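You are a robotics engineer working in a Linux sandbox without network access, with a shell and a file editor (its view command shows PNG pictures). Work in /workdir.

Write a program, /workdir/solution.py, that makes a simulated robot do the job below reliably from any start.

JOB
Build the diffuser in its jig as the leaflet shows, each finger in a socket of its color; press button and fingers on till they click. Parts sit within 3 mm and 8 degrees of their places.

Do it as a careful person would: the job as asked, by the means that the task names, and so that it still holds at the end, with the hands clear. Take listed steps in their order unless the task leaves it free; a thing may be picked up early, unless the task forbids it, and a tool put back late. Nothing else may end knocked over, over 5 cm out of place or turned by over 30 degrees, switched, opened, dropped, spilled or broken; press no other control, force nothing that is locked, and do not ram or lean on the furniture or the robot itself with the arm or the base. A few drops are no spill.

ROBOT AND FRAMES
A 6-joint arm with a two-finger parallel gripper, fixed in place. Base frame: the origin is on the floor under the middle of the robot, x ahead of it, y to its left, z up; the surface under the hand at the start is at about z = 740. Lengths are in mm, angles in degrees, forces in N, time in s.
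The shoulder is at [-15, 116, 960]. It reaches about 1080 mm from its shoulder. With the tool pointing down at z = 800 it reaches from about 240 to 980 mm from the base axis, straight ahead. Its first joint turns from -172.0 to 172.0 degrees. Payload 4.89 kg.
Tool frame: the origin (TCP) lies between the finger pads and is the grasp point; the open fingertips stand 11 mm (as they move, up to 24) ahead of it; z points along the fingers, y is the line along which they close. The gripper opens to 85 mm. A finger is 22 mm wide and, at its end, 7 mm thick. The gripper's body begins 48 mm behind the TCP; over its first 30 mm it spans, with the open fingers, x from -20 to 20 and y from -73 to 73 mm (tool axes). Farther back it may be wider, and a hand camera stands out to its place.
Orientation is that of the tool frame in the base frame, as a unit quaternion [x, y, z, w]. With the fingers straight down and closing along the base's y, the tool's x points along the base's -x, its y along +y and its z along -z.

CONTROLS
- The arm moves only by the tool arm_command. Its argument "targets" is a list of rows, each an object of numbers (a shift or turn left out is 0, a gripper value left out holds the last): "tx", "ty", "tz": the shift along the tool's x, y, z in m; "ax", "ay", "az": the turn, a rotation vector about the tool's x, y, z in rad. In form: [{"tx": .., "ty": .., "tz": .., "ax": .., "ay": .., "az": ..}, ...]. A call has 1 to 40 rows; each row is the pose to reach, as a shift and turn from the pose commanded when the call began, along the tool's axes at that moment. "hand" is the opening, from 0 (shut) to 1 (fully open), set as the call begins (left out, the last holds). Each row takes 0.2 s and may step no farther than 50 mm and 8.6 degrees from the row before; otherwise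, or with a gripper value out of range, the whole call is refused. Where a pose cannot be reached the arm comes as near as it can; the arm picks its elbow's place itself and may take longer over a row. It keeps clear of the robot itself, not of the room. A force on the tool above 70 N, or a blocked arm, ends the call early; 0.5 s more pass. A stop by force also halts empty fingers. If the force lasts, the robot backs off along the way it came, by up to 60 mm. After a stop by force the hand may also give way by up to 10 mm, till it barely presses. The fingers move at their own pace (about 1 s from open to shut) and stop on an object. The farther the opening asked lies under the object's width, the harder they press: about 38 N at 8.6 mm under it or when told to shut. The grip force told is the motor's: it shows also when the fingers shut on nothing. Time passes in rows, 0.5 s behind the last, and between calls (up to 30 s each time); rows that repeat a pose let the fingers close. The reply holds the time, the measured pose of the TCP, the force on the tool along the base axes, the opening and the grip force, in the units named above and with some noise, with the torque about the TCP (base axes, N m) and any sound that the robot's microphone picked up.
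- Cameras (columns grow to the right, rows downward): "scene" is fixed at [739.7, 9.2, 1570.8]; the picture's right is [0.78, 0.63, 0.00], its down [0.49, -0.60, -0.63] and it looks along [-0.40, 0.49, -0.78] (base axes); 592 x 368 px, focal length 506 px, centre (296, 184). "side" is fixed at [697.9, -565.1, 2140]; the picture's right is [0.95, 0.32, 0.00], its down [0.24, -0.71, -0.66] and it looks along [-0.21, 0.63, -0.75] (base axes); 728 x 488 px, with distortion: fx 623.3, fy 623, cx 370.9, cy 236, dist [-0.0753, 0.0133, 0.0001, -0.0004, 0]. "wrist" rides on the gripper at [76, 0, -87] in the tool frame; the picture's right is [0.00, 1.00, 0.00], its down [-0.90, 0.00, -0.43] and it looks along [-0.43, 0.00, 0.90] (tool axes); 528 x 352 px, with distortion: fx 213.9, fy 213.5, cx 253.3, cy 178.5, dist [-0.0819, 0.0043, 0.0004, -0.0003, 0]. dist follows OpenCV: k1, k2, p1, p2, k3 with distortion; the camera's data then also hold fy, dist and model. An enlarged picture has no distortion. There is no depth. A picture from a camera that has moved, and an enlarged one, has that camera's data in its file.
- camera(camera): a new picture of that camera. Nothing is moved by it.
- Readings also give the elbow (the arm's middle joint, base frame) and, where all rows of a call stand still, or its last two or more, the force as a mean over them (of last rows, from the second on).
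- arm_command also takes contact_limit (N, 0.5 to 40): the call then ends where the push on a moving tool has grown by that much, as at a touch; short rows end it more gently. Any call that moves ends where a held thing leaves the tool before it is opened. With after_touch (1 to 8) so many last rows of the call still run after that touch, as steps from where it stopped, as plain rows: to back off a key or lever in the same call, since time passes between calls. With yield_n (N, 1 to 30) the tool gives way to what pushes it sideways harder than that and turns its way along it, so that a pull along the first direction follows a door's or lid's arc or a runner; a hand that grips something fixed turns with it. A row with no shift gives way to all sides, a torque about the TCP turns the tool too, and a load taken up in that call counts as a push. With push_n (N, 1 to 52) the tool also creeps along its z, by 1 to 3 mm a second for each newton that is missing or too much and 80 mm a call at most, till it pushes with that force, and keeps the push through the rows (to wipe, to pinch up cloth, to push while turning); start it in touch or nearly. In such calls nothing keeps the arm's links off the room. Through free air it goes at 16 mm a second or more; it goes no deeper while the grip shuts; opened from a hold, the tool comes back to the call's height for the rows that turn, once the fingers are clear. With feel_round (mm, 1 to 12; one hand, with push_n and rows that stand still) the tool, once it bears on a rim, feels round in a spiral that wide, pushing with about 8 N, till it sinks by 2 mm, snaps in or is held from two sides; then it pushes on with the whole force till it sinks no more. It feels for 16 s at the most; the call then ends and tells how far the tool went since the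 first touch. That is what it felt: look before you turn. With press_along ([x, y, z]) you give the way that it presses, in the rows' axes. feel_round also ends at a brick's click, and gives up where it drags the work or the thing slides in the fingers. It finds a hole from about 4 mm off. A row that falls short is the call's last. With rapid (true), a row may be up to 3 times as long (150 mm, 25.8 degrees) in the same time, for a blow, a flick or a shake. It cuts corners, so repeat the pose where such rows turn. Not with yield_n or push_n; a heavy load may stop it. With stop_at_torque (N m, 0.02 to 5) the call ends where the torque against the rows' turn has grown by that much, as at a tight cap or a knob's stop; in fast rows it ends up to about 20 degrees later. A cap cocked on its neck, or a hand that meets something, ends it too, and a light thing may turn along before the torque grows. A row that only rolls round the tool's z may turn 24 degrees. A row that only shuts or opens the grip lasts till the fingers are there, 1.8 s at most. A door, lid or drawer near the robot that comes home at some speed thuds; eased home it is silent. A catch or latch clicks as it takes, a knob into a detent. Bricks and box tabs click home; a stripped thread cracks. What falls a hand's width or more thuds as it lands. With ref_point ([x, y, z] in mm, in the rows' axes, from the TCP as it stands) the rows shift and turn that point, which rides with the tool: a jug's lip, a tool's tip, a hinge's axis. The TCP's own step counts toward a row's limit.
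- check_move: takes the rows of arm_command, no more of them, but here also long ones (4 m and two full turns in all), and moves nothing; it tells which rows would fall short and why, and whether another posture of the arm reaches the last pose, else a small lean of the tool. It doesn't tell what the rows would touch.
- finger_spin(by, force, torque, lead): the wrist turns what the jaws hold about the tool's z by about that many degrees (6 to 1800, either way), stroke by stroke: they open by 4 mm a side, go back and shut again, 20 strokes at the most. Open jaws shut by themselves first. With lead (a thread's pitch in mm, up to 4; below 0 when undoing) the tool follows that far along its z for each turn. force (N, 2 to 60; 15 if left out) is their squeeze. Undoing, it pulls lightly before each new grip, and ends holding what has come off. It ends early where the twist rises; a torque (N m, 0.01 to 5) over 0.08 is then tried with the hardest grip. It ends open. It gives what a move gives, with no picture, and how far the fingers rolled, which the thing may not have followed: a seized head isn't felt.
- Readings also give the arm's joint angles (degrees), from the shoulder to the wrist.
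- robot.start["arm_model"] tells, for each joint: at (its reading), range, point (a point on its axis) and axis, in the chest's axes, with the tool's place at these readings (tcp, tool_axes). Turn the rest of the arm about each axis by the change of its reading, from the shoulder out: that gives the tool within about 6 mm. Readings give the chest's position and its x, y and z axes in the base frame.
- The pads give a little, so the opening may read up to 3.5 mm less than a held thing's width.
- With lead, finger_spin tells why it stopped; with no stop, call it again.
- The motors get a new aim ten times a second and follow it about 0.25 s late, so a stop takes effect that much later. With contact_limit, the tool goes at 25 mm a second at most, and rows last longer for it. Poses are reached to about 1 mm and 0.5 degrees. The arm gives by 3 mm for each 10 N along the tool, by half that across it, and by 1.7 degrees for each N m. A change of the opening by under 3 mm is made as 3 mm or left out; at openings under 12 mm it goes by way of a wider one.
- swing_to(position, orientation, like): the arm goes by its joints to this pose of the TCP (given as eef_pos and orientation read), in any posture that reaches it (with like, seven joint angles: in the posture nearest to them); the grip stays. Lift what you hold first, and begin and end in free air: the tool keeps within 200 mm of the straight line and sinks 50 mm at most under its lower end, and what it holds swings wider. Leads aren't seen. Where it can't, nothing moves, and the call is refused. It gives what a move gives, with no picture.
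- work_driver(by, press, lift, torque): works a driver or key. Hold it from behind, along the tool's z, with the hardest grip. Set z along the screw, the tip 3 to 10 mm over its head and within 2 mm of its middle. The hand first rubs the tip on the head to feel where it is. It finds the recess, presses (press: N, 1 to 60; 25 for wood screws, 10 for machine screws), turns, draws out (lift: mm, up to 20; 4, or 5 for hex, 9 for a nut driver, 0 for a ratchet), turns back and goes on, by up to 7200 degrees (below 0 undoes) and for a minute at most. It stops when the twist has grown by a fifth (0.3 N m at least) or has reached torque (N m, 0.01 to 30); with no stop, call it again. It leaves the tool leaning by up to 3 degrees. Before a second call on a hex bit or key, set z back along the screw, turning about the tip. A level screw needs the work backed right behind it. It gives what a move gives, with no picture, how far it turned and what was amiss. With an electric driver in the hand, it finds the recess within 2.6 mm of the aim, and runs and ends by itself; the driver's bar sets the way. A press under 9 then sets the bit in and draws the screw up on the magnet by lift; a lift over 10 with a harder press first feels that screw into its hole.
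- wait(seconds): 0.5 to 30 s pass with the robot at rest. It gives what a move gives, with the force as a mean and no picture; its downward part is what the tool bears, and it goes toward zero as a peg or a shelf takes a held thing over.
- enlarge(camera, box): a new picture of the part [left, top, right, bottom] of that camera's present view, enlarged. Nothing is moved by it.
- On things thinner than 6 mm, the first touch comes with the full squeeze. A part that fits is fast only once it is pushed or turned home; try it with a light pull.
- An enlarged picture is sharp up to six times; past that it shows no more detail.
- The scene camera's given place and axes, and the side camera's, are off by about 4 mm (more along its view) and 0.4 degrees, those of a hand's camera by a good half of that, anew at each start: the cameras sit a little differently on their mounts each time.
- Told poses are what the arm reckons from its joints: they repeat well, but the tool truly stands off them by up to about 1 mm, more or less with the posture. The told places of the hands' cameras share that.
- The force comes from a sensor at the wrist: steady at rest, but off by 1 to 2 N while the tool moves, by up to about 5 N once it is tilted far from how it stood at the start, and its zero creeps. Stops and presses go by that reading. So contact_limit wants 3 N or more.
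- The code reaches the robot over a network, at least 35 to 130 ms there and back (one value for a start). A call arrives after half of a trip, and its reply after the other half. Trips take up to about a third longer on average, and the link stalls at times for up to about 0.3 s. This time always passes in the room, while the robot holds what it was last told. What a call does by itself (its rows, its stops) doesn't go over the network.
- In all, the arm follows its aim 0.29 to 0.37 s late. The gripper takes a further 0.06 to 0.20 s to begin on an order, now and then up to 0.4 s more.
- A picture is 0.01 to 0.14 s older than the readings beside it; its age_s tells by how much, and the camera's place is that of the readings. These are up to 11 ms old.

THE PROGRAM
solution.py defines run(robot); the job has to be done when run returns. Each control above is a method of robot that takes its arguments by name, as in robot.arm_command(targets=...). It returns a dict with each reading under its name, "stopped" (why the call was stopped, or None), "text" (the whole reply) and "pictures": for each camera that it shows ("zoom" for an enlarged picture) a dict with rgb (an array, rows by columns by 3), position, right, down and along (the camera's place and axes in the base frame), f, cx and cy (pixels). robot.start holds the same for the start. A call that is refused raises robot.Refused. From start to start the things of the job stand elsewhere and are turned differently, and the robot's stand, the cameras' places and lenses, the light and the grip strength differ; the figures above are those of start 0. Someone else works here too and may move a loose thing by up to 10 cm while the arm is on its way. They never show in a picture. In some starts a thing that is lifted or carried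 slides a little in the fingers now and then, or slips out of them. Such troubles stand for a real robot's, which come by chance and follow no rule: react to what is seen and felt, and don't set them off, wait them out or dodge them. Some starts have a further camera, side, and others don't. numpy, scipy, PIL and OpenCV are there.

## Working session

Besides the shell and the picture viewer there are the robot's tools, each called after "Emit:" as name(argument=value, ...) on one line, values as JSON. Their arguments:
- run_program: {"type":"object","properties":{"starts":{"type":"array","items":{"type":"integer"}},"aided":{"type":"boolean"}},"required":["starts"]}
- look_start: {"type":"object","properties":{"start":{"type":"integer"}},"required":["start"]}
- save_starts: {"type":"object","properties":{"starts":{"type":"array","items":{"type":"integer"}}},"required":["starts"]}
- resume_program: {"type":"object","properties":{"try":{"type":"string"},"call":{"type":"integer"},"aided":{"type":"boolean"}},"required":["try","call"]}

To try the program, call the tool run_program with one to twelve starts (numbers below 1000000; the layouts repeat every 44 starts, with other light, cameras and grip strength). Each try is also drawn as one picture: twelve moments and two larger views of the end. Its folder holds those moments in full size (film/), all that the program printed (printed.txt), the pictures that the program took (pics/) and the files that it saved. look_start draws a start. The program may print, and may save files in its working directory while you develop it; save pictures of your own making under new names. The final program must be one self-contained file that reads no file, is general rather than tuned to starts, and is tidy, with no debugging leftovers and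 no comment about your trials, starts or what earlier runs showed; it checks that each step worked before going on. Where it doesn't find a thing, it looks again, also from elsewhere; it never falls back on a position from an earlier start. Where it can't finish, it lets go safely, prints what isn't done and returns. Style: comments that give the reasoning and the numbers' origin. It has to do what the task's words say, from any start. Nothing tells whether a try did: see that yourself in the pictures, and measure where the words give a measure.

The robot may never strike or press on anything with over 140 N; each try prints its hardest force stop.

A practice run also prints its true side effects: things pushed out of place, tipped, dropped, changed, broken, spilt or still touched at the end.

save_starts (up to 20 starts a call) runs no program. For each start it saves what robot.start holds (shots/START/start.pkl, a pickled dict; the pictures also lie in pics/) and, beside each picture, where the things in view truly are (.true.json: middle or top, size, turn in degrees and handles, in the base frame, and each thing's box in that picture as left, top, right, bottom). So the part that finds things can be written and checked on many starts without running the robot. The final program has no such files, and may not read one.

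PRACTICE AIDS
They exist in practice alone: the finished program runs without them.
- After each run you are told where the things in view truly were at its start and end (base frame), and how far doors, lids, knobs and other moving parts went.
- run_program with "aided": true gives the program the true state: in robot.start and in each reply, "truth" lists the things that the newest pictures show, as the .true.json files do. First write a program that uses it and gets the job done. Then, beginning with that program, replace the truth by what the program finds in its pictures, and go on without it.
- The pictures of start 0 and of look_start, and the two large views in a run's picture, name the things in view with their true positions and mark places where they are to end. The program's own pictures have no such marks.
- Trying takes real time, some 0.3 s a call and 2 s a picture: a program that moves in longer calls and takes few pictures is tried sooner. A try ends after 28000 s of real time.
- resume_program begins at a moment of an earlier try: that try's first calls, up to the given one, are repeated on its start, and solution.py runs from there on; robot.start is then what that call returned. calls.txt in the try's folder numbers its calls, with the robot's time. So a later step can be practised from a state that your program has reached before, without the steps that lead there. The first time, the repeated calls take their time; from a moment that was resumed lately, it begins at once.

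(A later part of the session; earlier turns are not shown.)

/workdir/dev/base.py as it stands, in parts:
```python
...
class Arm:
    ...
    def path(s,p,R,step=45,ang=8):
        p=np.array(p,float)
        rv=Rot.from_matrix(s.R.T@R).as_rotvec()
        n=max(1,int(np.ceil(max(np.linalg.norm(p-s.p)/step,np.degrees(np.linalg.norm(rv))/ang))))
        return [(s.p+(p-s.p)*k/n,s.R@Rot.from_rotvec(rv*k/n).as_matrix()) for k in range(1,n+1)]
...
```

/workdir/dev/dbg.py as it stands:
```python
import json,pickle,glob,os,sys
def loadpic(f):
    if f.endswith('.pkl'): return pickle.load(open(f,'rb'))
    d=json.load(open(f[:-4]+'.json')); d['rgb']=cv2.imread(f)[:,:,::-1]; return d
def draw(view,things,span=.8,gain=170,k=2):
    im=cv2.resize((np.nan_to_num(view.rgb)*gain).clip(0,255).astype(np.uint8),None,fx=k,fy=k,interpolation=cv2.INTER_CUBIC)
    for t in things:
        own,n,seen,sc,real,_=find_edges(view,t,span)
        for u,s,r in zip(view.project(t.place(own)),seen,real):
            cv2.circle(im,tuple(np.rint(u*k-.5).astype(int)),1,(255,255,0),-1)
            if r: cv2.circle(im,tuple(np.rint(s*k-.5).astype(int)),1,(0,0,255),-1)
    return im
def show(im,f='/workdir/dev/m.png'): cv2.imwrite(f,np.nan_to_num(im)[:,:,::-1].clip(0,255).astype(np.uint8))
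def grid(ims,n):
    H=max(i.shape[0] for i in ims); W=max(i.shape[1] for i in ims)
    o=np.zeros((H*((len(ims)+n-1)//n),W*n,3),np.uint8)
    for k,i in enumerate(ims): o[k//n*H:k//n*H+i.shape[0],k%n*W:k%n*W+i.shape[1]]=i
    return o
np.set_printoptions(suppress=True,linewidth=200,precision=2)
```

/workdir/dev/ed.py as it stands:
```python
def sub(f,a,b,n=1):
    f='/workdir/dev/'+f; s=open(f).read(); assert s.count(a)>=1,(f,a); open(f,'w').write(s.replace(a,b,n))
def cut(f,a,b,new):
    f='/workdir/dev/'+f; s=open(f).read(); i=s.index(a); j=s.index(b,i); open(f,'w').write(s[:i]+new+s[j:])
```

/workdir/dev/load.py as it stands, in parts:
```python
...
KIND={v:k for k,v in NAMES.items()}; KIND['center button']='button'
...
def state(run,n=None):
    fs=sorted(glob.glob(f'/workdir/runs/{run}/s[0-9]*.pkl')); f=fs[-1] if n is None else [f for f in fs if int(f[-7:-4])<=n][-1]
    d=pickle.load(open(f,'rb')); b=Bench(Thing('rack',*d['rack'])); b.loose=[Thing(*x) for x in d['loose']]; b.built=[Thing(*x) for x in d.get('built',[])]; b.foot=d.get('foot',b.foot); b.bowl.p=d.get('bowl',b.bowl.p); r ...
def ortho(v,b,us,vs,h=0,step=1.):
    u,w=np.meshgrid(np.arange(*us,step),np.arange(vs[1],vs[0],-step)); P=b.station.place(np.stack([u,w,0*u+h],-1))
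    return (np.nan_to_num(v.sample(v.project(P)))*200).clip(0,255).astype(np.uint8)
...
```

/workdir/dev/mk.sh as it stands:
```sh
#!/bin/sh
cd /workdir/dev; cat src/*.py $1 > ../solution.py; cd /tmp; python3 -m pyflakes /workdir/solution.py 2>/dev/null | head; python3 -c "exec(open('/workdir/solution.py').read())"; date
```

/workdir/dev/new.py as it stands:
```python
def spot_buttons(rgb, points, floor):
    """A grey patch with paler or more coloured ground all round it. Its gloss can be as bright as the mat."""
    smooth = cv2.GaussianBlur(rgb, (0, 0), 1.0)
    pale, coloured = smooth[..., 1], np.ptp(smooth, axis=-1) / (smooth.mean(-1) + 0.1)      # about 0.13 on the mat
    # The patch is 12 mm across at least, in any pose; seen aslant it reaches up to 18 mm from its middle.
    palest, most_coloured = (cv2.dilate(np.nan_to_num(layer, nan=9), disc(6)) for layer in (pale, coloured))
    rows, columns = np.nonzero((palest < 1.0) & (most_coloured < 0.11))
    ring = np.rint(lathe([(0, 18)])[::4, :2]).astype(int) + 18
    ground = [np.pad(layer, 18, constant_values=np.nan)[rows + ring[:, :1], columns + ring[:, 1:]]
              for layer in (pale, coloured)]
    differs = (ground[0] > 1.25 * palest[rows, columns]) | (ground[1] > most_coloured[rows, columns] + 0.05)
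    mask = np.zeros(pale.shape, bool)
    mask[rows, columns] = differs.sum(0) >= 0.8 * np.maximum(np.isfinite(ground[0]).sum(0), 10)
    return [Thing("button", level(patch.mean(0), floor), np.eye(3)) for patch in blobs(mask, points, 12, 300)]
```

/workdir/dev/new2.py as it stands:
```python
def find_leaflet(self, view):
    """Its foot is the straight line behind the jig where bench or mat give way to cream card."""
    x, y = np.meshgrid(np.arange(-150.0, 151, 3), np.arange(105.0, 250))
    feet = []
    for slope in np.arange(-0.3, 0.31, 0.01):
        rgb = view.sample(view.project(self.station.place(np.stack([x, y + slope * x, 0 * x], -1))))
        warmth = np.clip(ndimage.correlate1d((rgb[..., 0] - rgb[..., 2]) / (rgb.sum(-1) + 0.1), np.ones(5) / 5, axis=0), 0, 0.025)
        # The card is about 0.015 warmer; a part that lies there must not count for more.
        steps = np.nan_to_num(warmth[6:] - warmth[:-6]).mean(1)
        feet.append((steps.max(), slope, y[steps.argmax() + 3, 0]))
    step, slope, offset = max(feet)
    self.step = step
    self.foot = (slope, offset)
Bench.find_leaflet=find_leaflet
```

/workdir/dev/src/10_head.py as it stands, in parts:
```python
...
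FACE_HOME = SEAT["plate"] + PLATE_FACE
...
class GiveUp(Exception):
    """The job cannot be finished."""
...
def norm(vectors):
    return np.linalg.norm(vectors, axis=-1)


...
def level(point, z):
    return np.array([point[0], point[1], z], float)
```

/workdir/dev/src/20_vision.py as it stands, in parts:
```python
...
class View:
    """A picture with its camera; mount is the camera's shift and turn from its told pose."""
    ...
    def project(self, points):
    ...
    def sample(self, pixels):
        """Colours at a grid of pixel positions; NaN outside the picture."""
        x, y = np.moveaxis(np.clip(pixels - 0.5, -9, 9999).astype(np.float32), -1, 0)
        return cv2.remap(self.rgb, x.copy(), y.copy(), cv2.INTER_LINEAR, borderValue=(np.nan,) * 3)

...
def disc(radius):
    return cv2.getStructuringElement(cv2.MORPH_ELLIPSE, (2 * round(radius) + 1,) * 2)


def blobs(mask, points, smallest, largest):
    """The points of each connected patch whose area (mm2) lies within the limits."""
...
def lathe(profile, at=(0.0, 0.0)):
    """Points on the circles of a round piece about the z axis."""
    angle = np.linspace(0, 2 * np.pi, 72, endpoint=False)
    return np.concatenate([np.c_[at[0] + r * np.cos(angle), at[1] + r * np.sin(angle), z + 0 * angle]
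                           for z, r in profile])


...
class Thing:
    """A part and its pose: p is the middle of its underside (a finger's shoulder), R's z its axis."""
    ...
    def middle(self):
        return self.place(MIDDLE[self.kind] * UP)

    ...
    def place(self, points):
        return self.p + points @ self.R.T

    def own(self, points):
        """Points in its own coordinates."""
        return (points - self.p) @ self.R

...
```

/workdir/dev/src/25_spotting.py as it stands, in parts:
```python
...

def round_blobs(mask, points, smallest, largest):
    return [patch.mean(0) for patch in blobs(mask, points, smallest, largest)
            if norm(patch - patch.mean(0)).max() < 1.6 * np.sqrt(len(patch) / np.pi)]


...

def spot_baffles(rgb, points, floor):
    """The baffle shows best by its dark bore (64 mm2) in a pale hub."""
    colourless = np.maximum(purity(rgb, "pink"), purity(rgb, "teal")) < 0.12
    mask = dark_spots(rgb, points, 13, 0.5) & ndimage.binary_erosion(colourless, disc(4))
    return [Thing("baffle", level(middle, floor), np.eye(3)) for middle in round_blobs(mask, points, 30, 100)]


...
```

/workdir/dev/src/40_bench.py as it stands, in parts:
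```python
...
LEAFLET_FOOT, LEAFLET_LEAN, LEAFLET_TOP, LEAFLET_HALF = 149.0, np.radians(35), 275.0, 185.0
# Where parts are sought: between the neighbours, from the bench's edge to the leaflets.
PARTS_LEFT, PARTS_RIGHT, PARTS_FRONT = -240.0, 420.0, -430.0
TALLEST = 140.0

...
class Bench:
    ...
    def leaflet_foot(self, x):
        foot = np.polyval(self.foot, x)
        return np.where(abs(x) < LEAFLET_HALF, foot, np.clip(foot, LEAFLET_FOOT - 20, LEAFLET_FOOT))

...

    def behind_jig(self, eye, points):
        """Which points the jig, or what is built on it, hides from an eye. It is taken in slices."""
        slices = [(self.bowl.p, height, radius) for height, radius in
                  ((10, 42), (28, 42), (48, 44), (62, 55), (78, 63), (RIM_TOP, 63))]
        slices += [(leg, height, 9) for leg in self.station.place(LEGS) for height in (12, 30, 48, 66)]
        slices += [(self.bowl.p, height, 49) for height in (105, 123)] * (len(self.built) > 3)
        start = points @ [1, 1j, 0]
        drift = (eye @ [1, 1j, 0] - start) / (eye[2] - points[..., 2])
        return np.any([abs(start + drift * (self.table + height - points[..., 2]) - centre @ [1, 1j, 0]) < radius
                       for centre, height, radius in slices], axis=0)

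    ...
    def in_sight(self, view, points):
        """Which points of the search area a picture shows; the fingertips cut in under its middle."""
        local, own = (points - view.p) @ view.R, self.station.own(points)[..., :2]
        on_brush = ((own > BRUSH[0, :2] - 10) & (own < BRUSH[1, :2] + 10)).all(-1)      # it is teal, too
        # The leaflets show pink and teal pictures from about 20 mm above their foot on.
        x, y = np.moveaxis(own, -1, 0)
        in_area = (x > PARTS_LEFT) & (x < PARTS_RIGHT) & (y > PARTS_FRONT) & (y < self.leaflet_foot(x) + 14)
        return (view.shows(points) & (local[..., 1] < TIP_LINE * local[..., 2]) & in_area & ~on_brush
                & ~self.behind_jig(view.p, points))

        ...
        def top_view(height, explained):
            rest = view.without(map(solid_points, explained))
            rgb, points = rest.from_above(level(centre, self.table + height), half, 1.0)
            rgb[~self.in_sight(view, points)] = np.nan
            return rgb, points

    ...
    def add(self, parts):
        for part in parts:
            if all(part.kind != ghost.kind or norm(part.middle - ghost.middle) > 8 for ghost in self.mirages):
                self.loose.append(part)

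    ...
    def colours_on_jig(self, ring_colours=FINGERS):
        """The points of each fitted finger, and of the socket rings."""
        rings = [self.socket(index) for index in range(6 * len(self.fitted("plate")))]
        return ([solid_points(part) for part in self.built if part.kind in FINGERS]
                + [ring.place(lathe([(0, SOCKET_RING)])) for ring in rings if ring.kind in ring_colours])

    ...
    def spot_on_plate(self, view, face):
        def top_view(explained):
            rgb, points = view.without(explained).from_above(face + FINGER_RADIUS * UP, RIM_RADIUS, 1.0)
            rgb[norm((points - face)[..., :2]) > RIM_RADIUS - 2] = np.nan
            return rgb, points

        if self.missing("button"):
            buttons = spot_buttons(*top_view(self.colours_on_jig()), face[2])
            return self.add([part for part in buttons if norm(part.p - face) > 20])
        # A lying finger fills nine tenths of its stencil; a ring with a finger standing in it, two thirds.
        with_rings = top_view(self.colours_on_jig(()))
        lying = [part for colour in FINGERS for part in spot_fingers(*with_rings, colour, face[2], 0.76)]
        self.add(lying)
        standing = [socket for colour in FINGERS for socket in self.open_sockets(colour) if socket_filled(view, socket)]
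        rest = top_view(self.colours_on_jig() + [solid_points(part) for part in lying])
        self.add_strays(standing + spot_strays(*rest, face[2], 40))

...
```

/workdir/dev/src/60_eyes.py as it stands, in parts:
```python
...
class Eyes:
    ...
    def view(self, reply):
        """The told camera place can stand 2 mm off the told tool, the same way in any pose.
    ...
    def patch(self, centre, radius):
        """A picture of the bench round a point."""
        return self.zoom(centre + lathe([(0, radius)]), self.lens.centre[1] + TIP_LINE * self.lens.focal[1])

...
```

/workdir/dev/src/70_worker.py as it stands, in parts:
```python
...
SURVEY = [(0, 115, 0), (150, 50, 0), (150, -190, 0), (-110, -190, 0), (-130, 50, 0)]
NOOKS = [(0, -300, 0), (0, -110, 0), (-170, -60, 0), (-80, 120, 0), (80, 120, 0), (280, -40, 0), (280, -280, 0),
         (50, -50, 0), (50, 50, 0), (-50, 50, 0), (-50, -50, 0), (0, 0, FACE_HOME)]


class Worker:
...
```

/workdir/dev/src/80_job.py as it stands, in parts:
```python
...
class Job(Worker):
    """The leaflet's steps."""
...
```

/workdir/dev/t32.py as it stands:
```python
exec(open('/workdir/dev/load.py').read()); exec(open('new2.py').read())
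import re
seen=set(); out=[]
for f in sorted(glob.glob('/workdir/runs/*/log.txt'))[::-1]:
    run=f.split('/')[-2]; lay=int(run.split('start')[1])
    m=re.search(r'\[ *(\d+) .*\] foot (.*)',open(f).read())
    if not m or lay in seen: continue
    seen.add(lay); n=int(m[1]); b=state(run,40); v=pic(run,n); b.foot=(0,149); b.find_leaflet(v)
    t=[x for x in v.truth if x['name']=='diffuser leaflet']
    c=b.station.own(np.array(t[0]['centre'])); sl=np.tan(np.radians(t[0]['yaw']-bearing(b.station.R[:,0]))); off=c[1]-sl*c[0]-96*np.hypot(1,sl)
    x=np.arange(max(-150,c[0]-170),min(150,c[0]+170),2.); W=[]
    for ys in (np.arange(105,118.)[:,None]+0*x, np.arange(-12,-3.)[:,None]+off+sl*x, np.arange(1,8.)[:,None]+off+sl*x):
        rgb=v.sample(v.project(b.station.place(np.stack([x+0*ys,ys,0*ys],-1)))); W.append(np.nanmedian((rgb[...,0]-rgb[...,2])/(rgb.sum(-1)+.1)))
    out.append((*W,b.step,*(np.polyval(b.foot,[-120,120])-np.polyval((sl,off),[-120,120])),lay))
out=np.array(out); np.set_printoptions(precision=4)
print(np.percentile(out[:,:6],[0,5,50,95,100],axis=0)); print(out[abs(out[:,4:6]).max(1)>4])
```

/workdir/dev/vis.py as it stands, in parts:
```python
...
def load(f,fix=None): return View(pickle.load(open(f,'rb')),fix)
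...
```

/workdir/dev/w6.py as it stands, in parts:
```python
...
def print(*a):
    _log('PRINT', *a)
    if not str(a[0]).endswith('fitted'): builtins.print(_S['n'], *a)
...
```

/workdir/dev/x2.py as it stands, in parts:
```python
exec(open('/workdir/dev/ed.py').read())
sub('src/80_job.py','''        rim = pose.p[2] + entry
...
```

```bash
cd /workdir/dev; sed -i 's/axis=0), 0, 0.025)/axis=0), 0.005, 0.02)/' new2.py; python3 t32.py; sed -i 's/palest < 1.0)/palest < 0.85)/' new.py; python3 t31.py new.py | head -2
cat > t33.py <<'E'
exec(open('/workdir/dev/load.py').read())
import collections
C=collections.defaultdict(list)
for f in sorted(glob.glob('/workdir/runs/*/log.txt')):
    run=f.split('/')[-2]
    if int(run[:3])<14: continue
    try: b=state(run,40)
    except Exception: continue
    T={}
    for g in sorted(glob.glob(f'/workdir/runs/{run}/p0[0-3]*.pkl')):
        for t in pickle.load(open(g,'rb'))['truth']: T[t['name'],tuple(t['centre'])]=t
    for t in T.values():
        if t['name'] not in KIND: C[t['name'].split(' box')[0]].append(b.station.own(np.array(t['centre'])))
for k,v in C.items(): print(k,len(v),np.min(v,0).round(),np.max(v,0).round())
E
python3 t33.py
```

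```text
[[ -0.0271  -0.0226   0.0144   0.0071 -48.3966 -23.3871]
 [ -0.024    0.0003   0.015    0.0077  -1.2917  -1.7644]
 [ -0.0199   0.0044   0.017    0.0104   0.671    0.5271]
 [ -0.0119   0.0101   0.0206   0.0126   2.318    2.6387]
 [ -0.0105   0.012    0.0269   0.0131   3.6573   5.6572]]
[[ -0.0251   0.003    0.0146   0.0091   2.0583   5.6572  93.    ]
 [ -0.0105   0.012    0.0269   0.0079 -48.3966 -23.3871  45.    ]]
visible 553 missed 0 double 0 fp 16 err [1.06 2.54 5.52] t 0.06149241154372154
[]
diffuser bowl 63 [-1. -1. 55.] [ 1.  1. 57.]
red gift 377 [ 167. -381.    0.] [ 503. -118.    2.]
folding brush 62 [368. -34.   9.] [371. -30.  11.]
diffuser leaflet 62 [-120.  222.  132.] [ 28. 304. 134.]
gift 59 [468. 236. 132.] [471. 240. 134.]
large roller 242 [-328.   14.   30.] [-263.   90.   32.]
medium roller 62 [-266.  -58.   30.] [-264.  -54.   32.]
small roller 119 [-389. -130.   30.] [-325.  -54.   32.]
lamp lens 62 [-266. -130.   12.] [-263. -126.   14.]
heat dial 61 [-328. -130.    7.] [-325. -126.    9.]
```

```bash
cd /workdir/dev; cat > t28.py <<'E'
exec(open('/workdir/dev/load.py').read())
ims=[]
for run in ('040_start42','040_start38','040_start8','040_start5'):
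    b=state(run,40)
    cam='side' if os.path.exists(f'/workdir/runs/{run}/pics/000_side.png') else 'scene'
    v=View(loadpic(f'/workdir/runs/{run}/pics/000_{cam}.png'),white=np.full(3,200.))
    im=ortho(v,b,(-900,700),(-650,300),step=2.).copy()
    cv2.rectangle(im,((900-240)//2,(300-149)//2),((900+420)//2,(300+430)//2),(255,0,0),1)
    o=b.station.own(np.array([-15,0,740.])); cv2.circle(im,(int(o[0]+900)//2,int(300-o[1])//2),6,(255,255,0),-1)
    ims.append(im)
show(grid(ims,2))
E
python3 t28.py
```

```text
(no output)
```

View /workdir/dev/m.png

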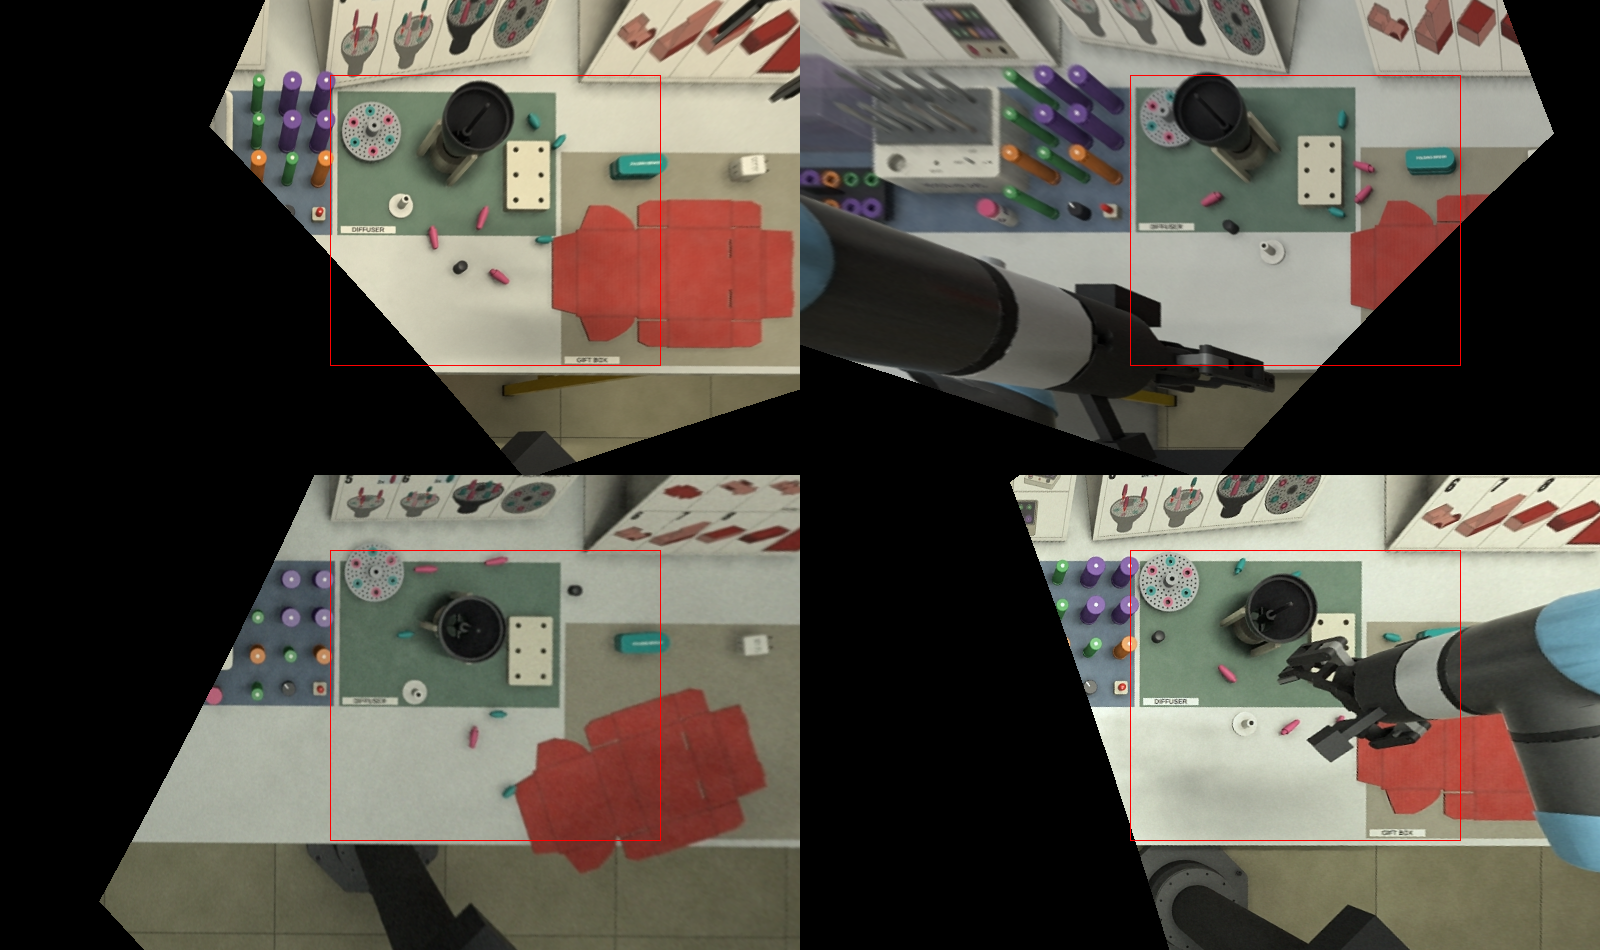

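```bash
cd /workdir/dev; cat > /tmp/e.py <<'E'
exec(open('/workdir/dev/ed.py').read())
import glob,re,os
os.chdir('/workdir/dev')
V,S,B,P,W,J=[glob.glob(f'src/{n}_*')[0] for n in (20,25,40,50,70,80)]
cut(S,'def round_blobs(','def spot_baffles(','''def spot_buttons(rgb, points, floor):
    """A grey patch with paler or more coloured ground all round it. Its gloss can be as bright as the mat."""
    smooth = cv2.GaussianBlur(rgb, (0, 0), 1.0)
    pale, coloured = smooth[..., 1], np.ptp(smooth, axis=-1) / (smooth.mean(-1) + 0.1)      # about 0.13 on the mat
    # In any pose the patch is over 12 mm across; seen aslant it reaches up to 18 mm from its middle.
    palest, most_coloured = (cv2.dilate(np.nan_to_num(layer, nan=9), disc(6)) for layer in (pale, coloured))
    rows, columns = np.nonzero((palest < 0.85) & (most_coloured < 0.11))
    ring = np.rint(lathe([(0, 18)])[::4, :2]).astype(int) + 18
    ground = [np.pad(layer, 18, constant_values=np.nan)[rows + ring[:, :1], columns + ring[:, 1:]]
              for layer in (pale, coloured)]
    differs = (ground[0] > 1.25 * palest[rows, columns]) | (ground[1] > most_coloured[rows, columns] + 0.05)
    mask = np.zeros(pale.shape, bool)
    mask[rows, columns] = differs.sum(0) >= 0.8 * np.maximum(np.isfinite(ground[0]).sum(0), 10)
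    return [Thing("button", level(patch.mean(0), floor), np.eye(3)) for patch in blobs(mask, points, 12, 300)]


''')
sub(S,'''    return [Thing("baffle", level(middle, floor), np.eye(3)) for middle in round_blobs(mask, points, 30, 100)]
''','''    return [Thing("baffle", level(patch.mean(0), floor), np.eye(3)) for patch in blobs(mask, points, 30, 100)
            if norm(patch - patch.mean(0)).max() < 1.6 * np.sqrt(len(patch) / np.pi)]       # about round
''')
cut(B,'    def find_leaflet(','    def behind_jig(','''    def find_leaflet(self, view):
        """Its foot is the straight line behind the jig where bench or mat give way to cream card."""
        x, y = np.meshgrid(np.arange(-150.0, 151, 3), np.arange(105.0, 250))
        feet = []
        for slope in np.arange(-0.3, 0.31, 0.01):
            rgb = view.sample(view.project(self.station.place(np.stack([x, y + slope * x, 0 * x], -1))))
            # About 0.017 on the card and 0.004 on the bench. The cold mat and warm parts are cut off.
            warmth = ndimage.correlate1d((rgb[..., 0] - rgb[..., 2]) / (rgb.sum(-1) + 0.1), np.full(5, 0.2), axis=0)
            warmth = np.clip(warmth, 0, 0.025)
            steps = np.nan_to_num(warmth[6:] - warmth[:-6]).mean(1)
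            feet.append((steps.max(), slope, y[steps.argmax() + 3, 0]))
        step, slope, offset = max(feet)
        if step > 0.004:
            self.foot = (slope, offset - 3)     # the line is good to about 3 mm

''')
sub(B,'''# Where parts are sought: between the neighbours, from the bench's edge to the leaflets.
PARTS_LEFT, PARTS_RIGHT, PARTS_FRONT = -240.0, 420.0, -430.0
''','''# Where parts are sought: from the bench's edge to the leaflets, but not on the rollers' mat.
PARTS_RIGHT, PARTS_FRONT, ROLLER_MAT_CORNER = 420.0, -430.0, (-240.0, -170.0)
''')
sub(B,'''        in_area = (x > PARTS_LEFT) & (x < PARTS_RIGHT) & (y > PARTS_FRONT) & (y < self.leaflet_foot(x) + 14)
''','''        in_area = (((x > ROLLER_MAT_CORNER[0]) | (y < ROLLER_MAT_CORNER[1])) & (x < PARTS_RIGHT)
                   & (y > PARTS_FRONT) & (y < self.leaflet_foot(x) + 14))
''')
sub(B,'''            buttons = spot_buttons(*top_view(self.colours_on_jig()), face[2])
            return self.add([part for part in buttons if norm(part.p - face) > 20])
''','''            return self.add([part for part in spot_buttons(*top_view([]), face[2]) if norm(part.p - face) > 16])
''')
sub(W,'''NOOKS = [(0, -300, 0), (0, -110, 0), (-170, -60, 0), (-80, 120, 0), (80, 120, 0), (280, -40, 0), (280, -280, 0),
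         (50, -50, 0), (50, 50, 0), (-50, 50, 0), (-50, -50, 0), (0, 0, FACE_HOME)]
''','''NOOKS = [(0, -300, 0), (0, -110, 0), (-170, -60, 0), (-80, 120, 0), (80, 120, 0), (280, -40, 0), (280, -280, 0),
         (140, -350, 0), (-190, -330, 0), (-380, -300, 0), (290, 100, 0),
         (50, -50, 0), (50, 50, 0), (-50, 50, 0), (-50, -50, 0), (0, 0, FACE_HOME)]
''')
E
python3 /tmp/e.py
python3 - <<'E'
t=open('/workdir/dev/drop2.py').read()
t+='''
_persist = Job.persist
def _persist2(self, step, *a):
    lost = [0]
    def step2(*a):
        try: return step(*a)
        except Setback as s:
            lost[0] = lost[0] + 1 if str(s).startswith('no ') else 0
            if lost[0] >= 2: raise GiveUp('DEV ' + str(s))
            raise
    for _ in range(2):
        try: return _persist(self, step2, *a)
        except GiveUp as g:
            if 'ten times' not in str(g): raise
    raise GiveUp('twenty')
Job.persist = _persist2
'''
open('/workdir/dev/drop2.py','w').write(t)
E
(cat wrap.py drop2.py; echo "DROP_KINDS, DROP_MAX, DROP_TILT, STOP_AFTER = ('button',), 3, (25, 60), 'button'") > w6.py; ./mk.sh w6.py
```

```text
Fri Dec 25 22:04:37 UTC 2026
```

Emit:
run_program(starts=[42,5,17,38], aided=true)

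```text
start 42: the program ran to its end; ended at 228 s after 154 calls; force stops 0; side effects: none; picture: runs/041_start42/film.png
truly, at the start (base frame, mm): air baffle middle [311.0, 620.0, 752.0], turned 146.0 degrees; face plate middle [370.0, 766.0, 751.0], turned -41.0 degrees; center button middle [305.0, 449.0, 749.0], turned 180.0 degrees; long finger middle [347.0, 381.0, 747.0], turned -144.0 degrees; long finger middle [405.0, 488.0, 747.0], turned -85.0 degrees; long finger middle [309.0, 528.0, 747.0], turned -121.0 degrees; short finger middle [623.0, 488.0, 747.0], turned -173.0 degrees; short finger middle [463.0, 370.0, 747.0], turned 134.0 degrees; short finger middle [615.0, 552.0, 747.0], turned -103.0 degrees; diffuser bowl middle [456.0, 626.0, 796.0], turned -45.0 degrees; red gift box lid flap middle [450.0, 293.0, 741.0], turned to -0.0 degrees (shut 90.0, open 0.0); red gift box right lid wing middle [584.0, 311.0, 741.0], turned to 0.0 degrees (shut 90.0, open 0.0); red gift box lid middle [510.0, 232.0, 741.0], turned to -0.0 degrees (shut 90.0, open 0.0); folding brush middle [695.0, 342.0, 750.0], turned -42.0 degrees; red gift box left lid wing middle [432.0, 158.0, 741.0], turned to 0.0 degrees (shut 90.0, open 0.0); red gift box right back ear middle [661.0, 252.0, 741.0], turned to 0.0 degrees (shut 90.0, open 0.0)
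truly, at the end (base frame, mm): air baffle middle [456.0, 625.0, 809.0], turned 136.0 degrees; face plate middle [456.0, 625.0, 830.0], turned -45.0 degrees; center button middle [456.0, 625.0, 850.0], turned -154.0 degrees; long finger middle [347.0, 381.0, 747.0], turned -144.0 degrees; long finger middle [405.0, 488.0, 747.0], turned -85.0 degrees; long finger middle [309.0, 528.0, 747.0], turned -121.0 degrees; short finger middle [623.0, 488.0, 747.0], turned -173.0 degrees; short finger middle [463.0, 370.0, 747.0], turned 134.0 degrees; short finger middle [615.0, 552.0, 747.0], turned -103.0 degrees; diffuser bowl middle [456.0, 625.0, 796.0], turned -45.0 degrees; red gift box lid flap middle [450.0, 293.0, 741.0], turned to -0.0 degrees (shut 90.0, open 0.0); lamp lens middle [179.0, 722.0, 753.0], turned -45.0 degrees; medium roller middle [229.0, 773.0, 771.0], turned -45.0 degrees; red gift box lid middle [510.0, 232.0, 741.0], turned to -0.0 degrees (shut 90.0, open 0.0); red gift box right lid wing middle [584.0, 311.0, 741.0], turned to 0.0 degrees (shut 90.0, open 0.0); red gift box left lid wing middle [432.0, 158.0, 741.0], turned to 0.0 degrees (shut 90.0, open 0.0)
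truly, parts that move: red gift box lid flap turns from 90 (shut) to 0 (open) degrees: -0 at the start, -0 to -0 on the way, -0 at the end; red gift box right lid wing turns from 90 (shut) to 0 (open) degrees: 0 at the start, 0 to 0 on the way, 0 at the end; red gift box lid turns from 90 (shut) to 0 (open) degrees: -0 at the start, -0 to -0 on the way, -0 at the end; red gift box left lid wing turns from 90 (shut) to 0 (open) degrees: 0 at the start, 0 to 0 on the way, 0 at the end; red gift box right back ear turns from 90 (shut) to 0 (open) degrees: 0 at the start, 0 to 0 on the way, 0 at the end; red gift box back wall turns from 90 (shut) to 0 (open) degrees: -0 at the start, -0 to -0 on the way, -0 at the end
59 trying again: the face plate slipped out of the hand
90 DROP button [  18. -211.   74.] tilt 52
94 trying again: the centre button slipped out of the hand
109 DROP button [  19. -204.   95.] tilt 59
113 trying again: the centre button slipped out of the hand
128 trying again: the centre button slipped out of the hand

start 5: the program ran to its end; ended at 272 s after 166 calls; force stops 0; side effects: none; picture: runs/041_start5/film.png
truly, at the start (base frame, mm): air baffle middle [268.0, 533.0, 752.0], turned -170.0 degrees; face plate middle [358.0, 838.0, 751.0], turned -48.0 degrees; center button middle [266.0, 777.0, 749.0], turned -34.0 degrees; long finger middle [394.0, 399.0, 747.0], turned -80.0 degrees; long finger middle [325.0, 467.0, 747.0], turned -74.0 degrees; long finger middle [312.0, 629.0, 747.0], turned 88.0 degrees; short finger middle [479.0, 762.0, 747.0], turned 19.0 degrees; short finger middle [591.0, 451.0, 747.0], turned 118.0 degrees; short finger middle [537.0, 673.0, 747.0], turned -12.0 degrees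; lamp lens middle [143.0, 758.0, 753.0], turned -45.0 degrees; diffuser bowl middle [421.0, 661.0, 796.0], turned -45.0 degrees; medium roller middle [194.0, 809.0, 771.0], turned -45.0 degrees; heat dial middle [99.0, 802.0, 748.0], turned -5.0 degrees; small roller middle [150.0, 852.0, 771.0], turned -45.0 degrees; large roller middle [245.0, 859.0, 771.0], turned -45.0 degrees; small roller middle [56.0, 845.0, 771.0], turned -45.0 degrees
truly, at the end (base frame, mm): air baffle middle [420.0, 661.0, 809.0], turned -177.0 degrees; face plate middle [420.0, 662.0, 830.0], turned -45.0 degrees; center button middle [420.0, 661.0, 850.0], turned -113.0 degrees; long finger middle [394.0, 399.0, 747.0], turned -80.0 degrees; long finger middle [325.0, 467.0, 747.0], turned -74.0 degrees; long finger middle [280.0, 632.0, 747.0], turned -21.0 degrees; short finger middle [479.0, 762.0, 747.0], turned 19.0 degrees; short finger middle [591.0, 451.0, 747.0], turned 118.0 degrees; short finger middle [537.0, 673.0, 747.0], turned -12.0 degrees; diffuser bowl middle [420.0, 661.0, 796.0], turned -45.0 degrees; red gift box lid flap middle [414.0, 328.0, 741.0], turned to -0.0 degrees (shut 90.0, open 0.0); lamp lens middle [143.0, 758.0, 753.0], turned -45.0 degrees; medium roller middle [194.0, 809.0, 771.0], turned -45.0 degrees; red gift box lid middle [475.0, 268.0, 741.0], turned to -0.0 degrees (shut 90.0, open 0.0); red gift box right lid wing middle [549.0, 346.0, 741.0], turned to 0.0 degrees (shut 90.0, open 0.0); red gift box left lid wing middle [396.0, 193.0, 741.0], turned to 0.0 degrees (shut 90.0, open 0.0)
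truly, parts that move: red gift box right lid wing turns from 90 (shut) to 0 (open) degrees: 0 at the start, 0 to 0 on the way, 0 at the end; red gift box lid flap turns from 90 (shut) to 0 (open) degrees: -0 at the start, -0 to -0 on the way, -0 at the end; red gift box lid turns from 90 (shut) to 0 (open) degrees: -0 at the start, -0 to -0 on the way, -0 at the end; red gift box back wall turns from 90 (shut) to 0 (open) degrees: -0 at the start, -0 to -0 on the way, -0 at the end; red gift box left lid wing turns from 90 (shut) to 0 (open) degrees: 0 at the start, 0 to 0 on the way, 0 at the end; red gift box right back ear turns from 90 (shut) to 0 (open) degrees: 0 at the start, 0 to 0 on the way, 0 at the end
75 DROP button [-98. -26. 112.] tilt 29
79 trying again: the centre button slipped out of the hand
92 DROP button [ -2. -37. 147.] tilt 36
96 trying again: the centre button slipped out of the hand
105 toppled button [ -11. -137.   11.] 90 m 0.87
115 trying again: the centre button first had to be freed or turned over
118 toppled button [   0. -170.   11.] 90 m 1.0
128 trying again: the centre button first had to be freed or turned over
139 DROP button [   9. -106.  117.] tilt 36
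143 trying again: the centre button slipped out of the hand

start 17: the program ran to its end; ended at 419 s after 243 calls; force stops 0; side effects: df button on the floor; picture: runs/041_start17/film.png
truly, at the start (base frame, mm): air baffle middle [347.0, 383.0, 752.0], turned 173.0 degrees; face plate middle [299.0, 671.0, 751.0], turned -48.0 degrees; center button middle [400.0, 739.0, 749.0], turned -132.0 degrees; long finger middle [368.0, 493.0, 747.0], turned -103.0 degrees; long finger middle [701.0, 523.0, 747.0], turned -36.0 degrees; long finger middle [631.0, 630.0, 747.0], turned 53.0 degrees; short finger middle [631.0, 429.0, 747.0], turned 30.0 degrees; short finger middle [523.0, 715.0, 747.0], turned -22.0 degrees; short finger middle [467.0, 404.0, 747.0], turned 89.0 degrees; red gift box lid middle [510.0, 232.0, 741.0], turned to -0.0 degrees (shut 90.0, open 0.0); red gift box lid flap middle [450.0, 293.0, 741.0], turned to -0.0 degrees (shut 90.0, open 0.0); red gift box right lid wing middle [584.0, 311.0, 741.0], turned to 0.0 degrees (shut 90.0, open 0.0); red gift box back wall middle [574.0, 169.0, 741.0], turned to -0.0 degrees (shut 90.0, open 0.0); red gift box left lid wing middle [432.0, 158.0, 741.0], turned to 0.0 degrees (shut 90.0, open 0.0); red gift box right back ear middle [661.0, 252.0, 741.0], turned to 0.0 degrees (shut 90.0, open 0.0); red gift box left back ear middle [491.0, 82.0, 741.0], turned to 0.0 degrees (shut 90.0, open 0.0)
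truly, at the end (base frame, mm): air baffle middle [455.0, 626.0, 809.0], turned 177.0 degrees; face plate middle [455.0, 626.0, 830.0], turned -43.0 degrees; center button middle [-704.0, 429.0, 11.0], turned -46.0 degrees; long finger middle [368.0, 493.0, 747.0], turned -103.0 degrees; long finger middle [701.0, 523.0, 747.0], turned -36.0 degrees; long finger middle [631.0, 630.0, 747.0], turned 53.0 degrees; short finger middle [631.0, 429.0, 747.0], turned 30.0 degrees; short finger middle [523.0, 715.0, 747.0], turned -22.0 degrees; short finger middle [467.0, 404.0, 747.0], turned 89.0 degrees; diffuser bowl middle [456.0, 626.0, 796.0], turned -45.0 degrees; red gift box lid flap middle [450.0, 293.0, 741.0], turned to -0.0 degrees (shut 90.0, open 0.0); lamp lens middle [179.0, 722.0, 753.0], turned -45.0 degrees; medium roller middle [229.0, 773.0, 771.0], turned -45.0 degrees; red gift box lid middle [510.0, 232.0, 741.0], turned to -0.0 degrees (shut 90.0, open 0.0); red gift box right lid wing middle [584.0, 311.0, 741.0], turned to 0.0 degrees (shut 90.0, open 0.0); red gift box left lid wing middle [432.0, 158.0, 741.0], turned to 0.0 degrees (shut 90.0, open 0.0)
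truly, parts that move: red gift box lid turns from 90 (shut) to 0 (open) degrees: -0 at the start, -0 to -0 on the way, -0 at the end; red gift box lid flap turns from 90 (shut) to 0 (open) degrees: -0 at the start, -0 to -0 on the way, -0 at the end; red gift box right lid wing turns from 90 (shut) to 0 (open) degrees: 0 at the start, 0 to 0 on the way, 0 at the end; red gift box back wall turns from 90 (shut) to 0 (open) degrees: -0 at the start, -0 to -0 on the way, 0 at the end; red gift box left lid wing turns from 90 (shut) to 0 (open) degrees: 0 at the start, 0 to 0 on the way, 0 at the end; red gift box right back ear turns from 90 (shut) to 0 (open) degrees: 0 at the start, 0 to 0 on the way, 0 at the end; red gift box left back ear turns from 90 (shut) to 0 (open) degrees: 0 at the start, 0 to 0 on the way, 0 at the end; red gift box right side turns from 90 (shut) to 0 (open) degrees: -0 at the start, -0 to -0 on the way, -0 at the end
80 DROP button [  1. -13. 155.] tilt 27
84 trying again: the centre button slipped out of the hand
117 toppled button [ 155. -263.   11.] 90 m 0.91
127 trying again: the centre button first had to be freed or turned over
130 toppled button [ -40. -208.   11.] 90 m 0.94
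140 trying again: the centre button first had to be freed or turned over
152 DROP button [ -8. -78. 122.] tilt 27
156 trying again: the centre button slipped out of the hand
200 trying again: no centre button was found
242 Stopped: DEV no centre button was found. Not fitted: centre button, long finger, long finger, long finger, short finger, short finger, short finger.

start 38: the program ran to its end; ended at 274 s after 178 calls; force stops 0; side effects: none; picture: runs/041_start38/film.png
truly, at the start (base frame, mm): air baffle middle [559.0, -230.0, 752.0], turned -31.0 degrees; face plate middle [824.0, -32.0, 751.0], turned -93.0 degrees; center button middle [606.0, -151.0, 749.0], turned -167.0 degrees; long finger middle [671.0, -414.0, 747.0], turned 25.0 degrees; long finger middle [726.0, -415.0, 747.0], turned 4.0 degrees; long finger middle [661.0, -113.0, 747.0], turned 115.0 degrees; short finger middle [859.0, -160.0, 747.0], turned 103.0 degrees; short finger middle [635.0, -361.0, 747.0], turned -107.0 degrees; short finger middle [819.0, -372.0, 747.0], turned 170.0 degrees; red gift box left lid wing middle [417.0, -493.0, 741.0], turned to 0.0 degrees (shut 90.0, open 0.0); red gift box left back ear middle [405.0, -589.0, 741.0], turned to 0.0 degrees (shut 90.0, open 0.0); red gift box lid flap middle [525.0, -411.0, 741.0], turned to -0.0 degrees (shut 90.0, open 0.0); red gift box lid middle [525.0, -496.0, 741.0], turned to -0.0 degrees (shut 90.0, open 0.0)
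truly, at the end (base frame, mm): air baffle middle [766.0, -180.0, 809.0], turned -44.0 degrees; face plate middle [766.0, -180.0, 830.0], turned -90.0 degrees; center button middle [765.0, -180.0, 850.0], turned -46.0 degrees; long finger middle [671.0, -414.0, 747.0], turned 25.0 degrees; long finger middle [726.0, -415.0, 747.0], turned 4.0 degrees; long finger middle [661.0, -113.0, 747.0], turned 115.0 degrees; short finger middle [859.0, -160.0, 747.0], turned 103.0 degrees; short finger middle [635.0, -361.0, 747.0], turned -107.0 degrees; short finger middle [819.0, -372.0, 747.0], turned 170.0 degrees; diffuser bowl middle [765.0, -180.0, 796.0], turned -90.0 degrees; red gift box lid flap middle [525.0, -411.0, 741.0], turned to -0.0 degrees (shut 90.0, open 0.0); lamp lens middle [637.0, 85.0, 753.0], turned -90.0 degrees; medium roller middle [709.0, 84.0, 771.0], turned -90.0 degrees; red gift box lid middle [525.0, -496.0, 741.0], turned to -0.0 degrees (shut 90.0, open 0.0); red gift box right lid wing middle [633.0, -493.0, 741.0], turned to 0.0 degrees (shut 90.0, open 0.0); red gift box left lid wing middle [417.0, -493.0, 741.0], turned to 0.0 degrees (shut 90.0, open 0.0)
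truly, parts that move: red gift box left lid wing turns from 90 (shut) to 0 (open) degrees: 0 at the start, 0 to 0 on the way, 0 at the end; red gift box left back ear turns from 90 (shut) to 0 (open) degrees: 0 at the start, 0 to 0 on the way, 0 at the end; red gift box lid flap turns from 90 (shut) to 0 (open) degrees: -0 at the start, -0 to -0 on the way, -0 at the end; red gift box lid turns from 90 (shut) to 0 (open) degrees: -0 at the start, -0 to -0 on the way, -0 at the end; red gift box right lid wing turns from 90 (shut) to 0 (open) degrees: 0 at the start, 0 to 0 on the way, 0 at the end; red gift box right back ear turns from 90 (shut) to 0 (open) degrees: 0 at the start, 0 to 0 on the way, 0 at the end; red gift box back wall turns from 90 (shut) to 0 (open) degrees: -0 at the start, -0 to -0 on the way, -0 at the end
36 trying again: the air baffle is no longer where it was
50 trying again: the air baffle slipped out of the hand
97 DROP button [-12. -52. 135.] tilt 29
101 trying again: the centre button slipped out of the hand
134 DROP button [ -20. -104.  126.] tilt 29
138 trying again: the centre button slipped out of the hand
151 DROP button [-33. -74. 152.] tilt 67
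155 trying again: the centre button slipped out of the hand
```

```bash
cd /workdir; ls; ls dev; ls dev/src; wc -l dev/src/*; cat dev/mk.sh; ls runs 2>/dev/null | tail
```

```text
dev
pics
runs
shots
solution.py
start0
al.pkl
base.py
chk.py
dbg.py
drop.py
drop2.py
drops.py
e1.py
e2.py
e3.py
ed.py
final_a.py
final_b.py
fix7.npy
g1.py
g2.py
g3.py
lg
load.py
load2.py
m.png
m1.png
m2.png
mk.sh
mont.py
new.py
new2.py
res.py
src
src_v1
src_v2
src_v3
stats.py
t.py
t1.py
t10.py
t11.py
t12.py
t13.py
t14.py
t15.py
t16.py
t17.py
t18.py
t19.py
t2.py
t20.py
t21.py
t22.py
t23.py
t24.py
t25.py
t26.py
t27.py
t28.py
t29.py
t3.py
t30.py
t31.py
t32.py
t33.py
t4.py
t5.py
t6.py
t7.py
t7b.py
t8.py
t9.py
tile.py
vis.py
w2.py
w3.py
w4.py
w5.py
w6.py
wrap.py
x1.py
x2.py
x3.py
10_head.py
20_vision.py
25_spotting.py
30_arm.py
40_bench.py
50_planner.py
60_eyes.py
70_worker.py
80_job.py
  103 dev/src/10_head.py
  345 dev/src/20_vision.py
  150 dev/src/25_spotting.py
  214 dev/src/30_arm.py
  238 dev/src/40_bench.py
  292 dev/src/50_planner.py
   85 dev/src/60_eyes.py
  300 dev/src/70_worker.py
  272 dev/src/80_job.py
 1999 total
#!/bin/sh
cd /workdir/dev; cat src/*.py $1 > ../solution.py; cd /tmp; python3 -m pyflakes /workdir/solution.py 2>/dev/null | head; python3 -c "exec(open('/workdir/solution.py').read())"; date
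040_start17
040_start3
040_start38
040_start42
040_start5
040_start8
041_start17
041_start38
041_start42
041_start5
```

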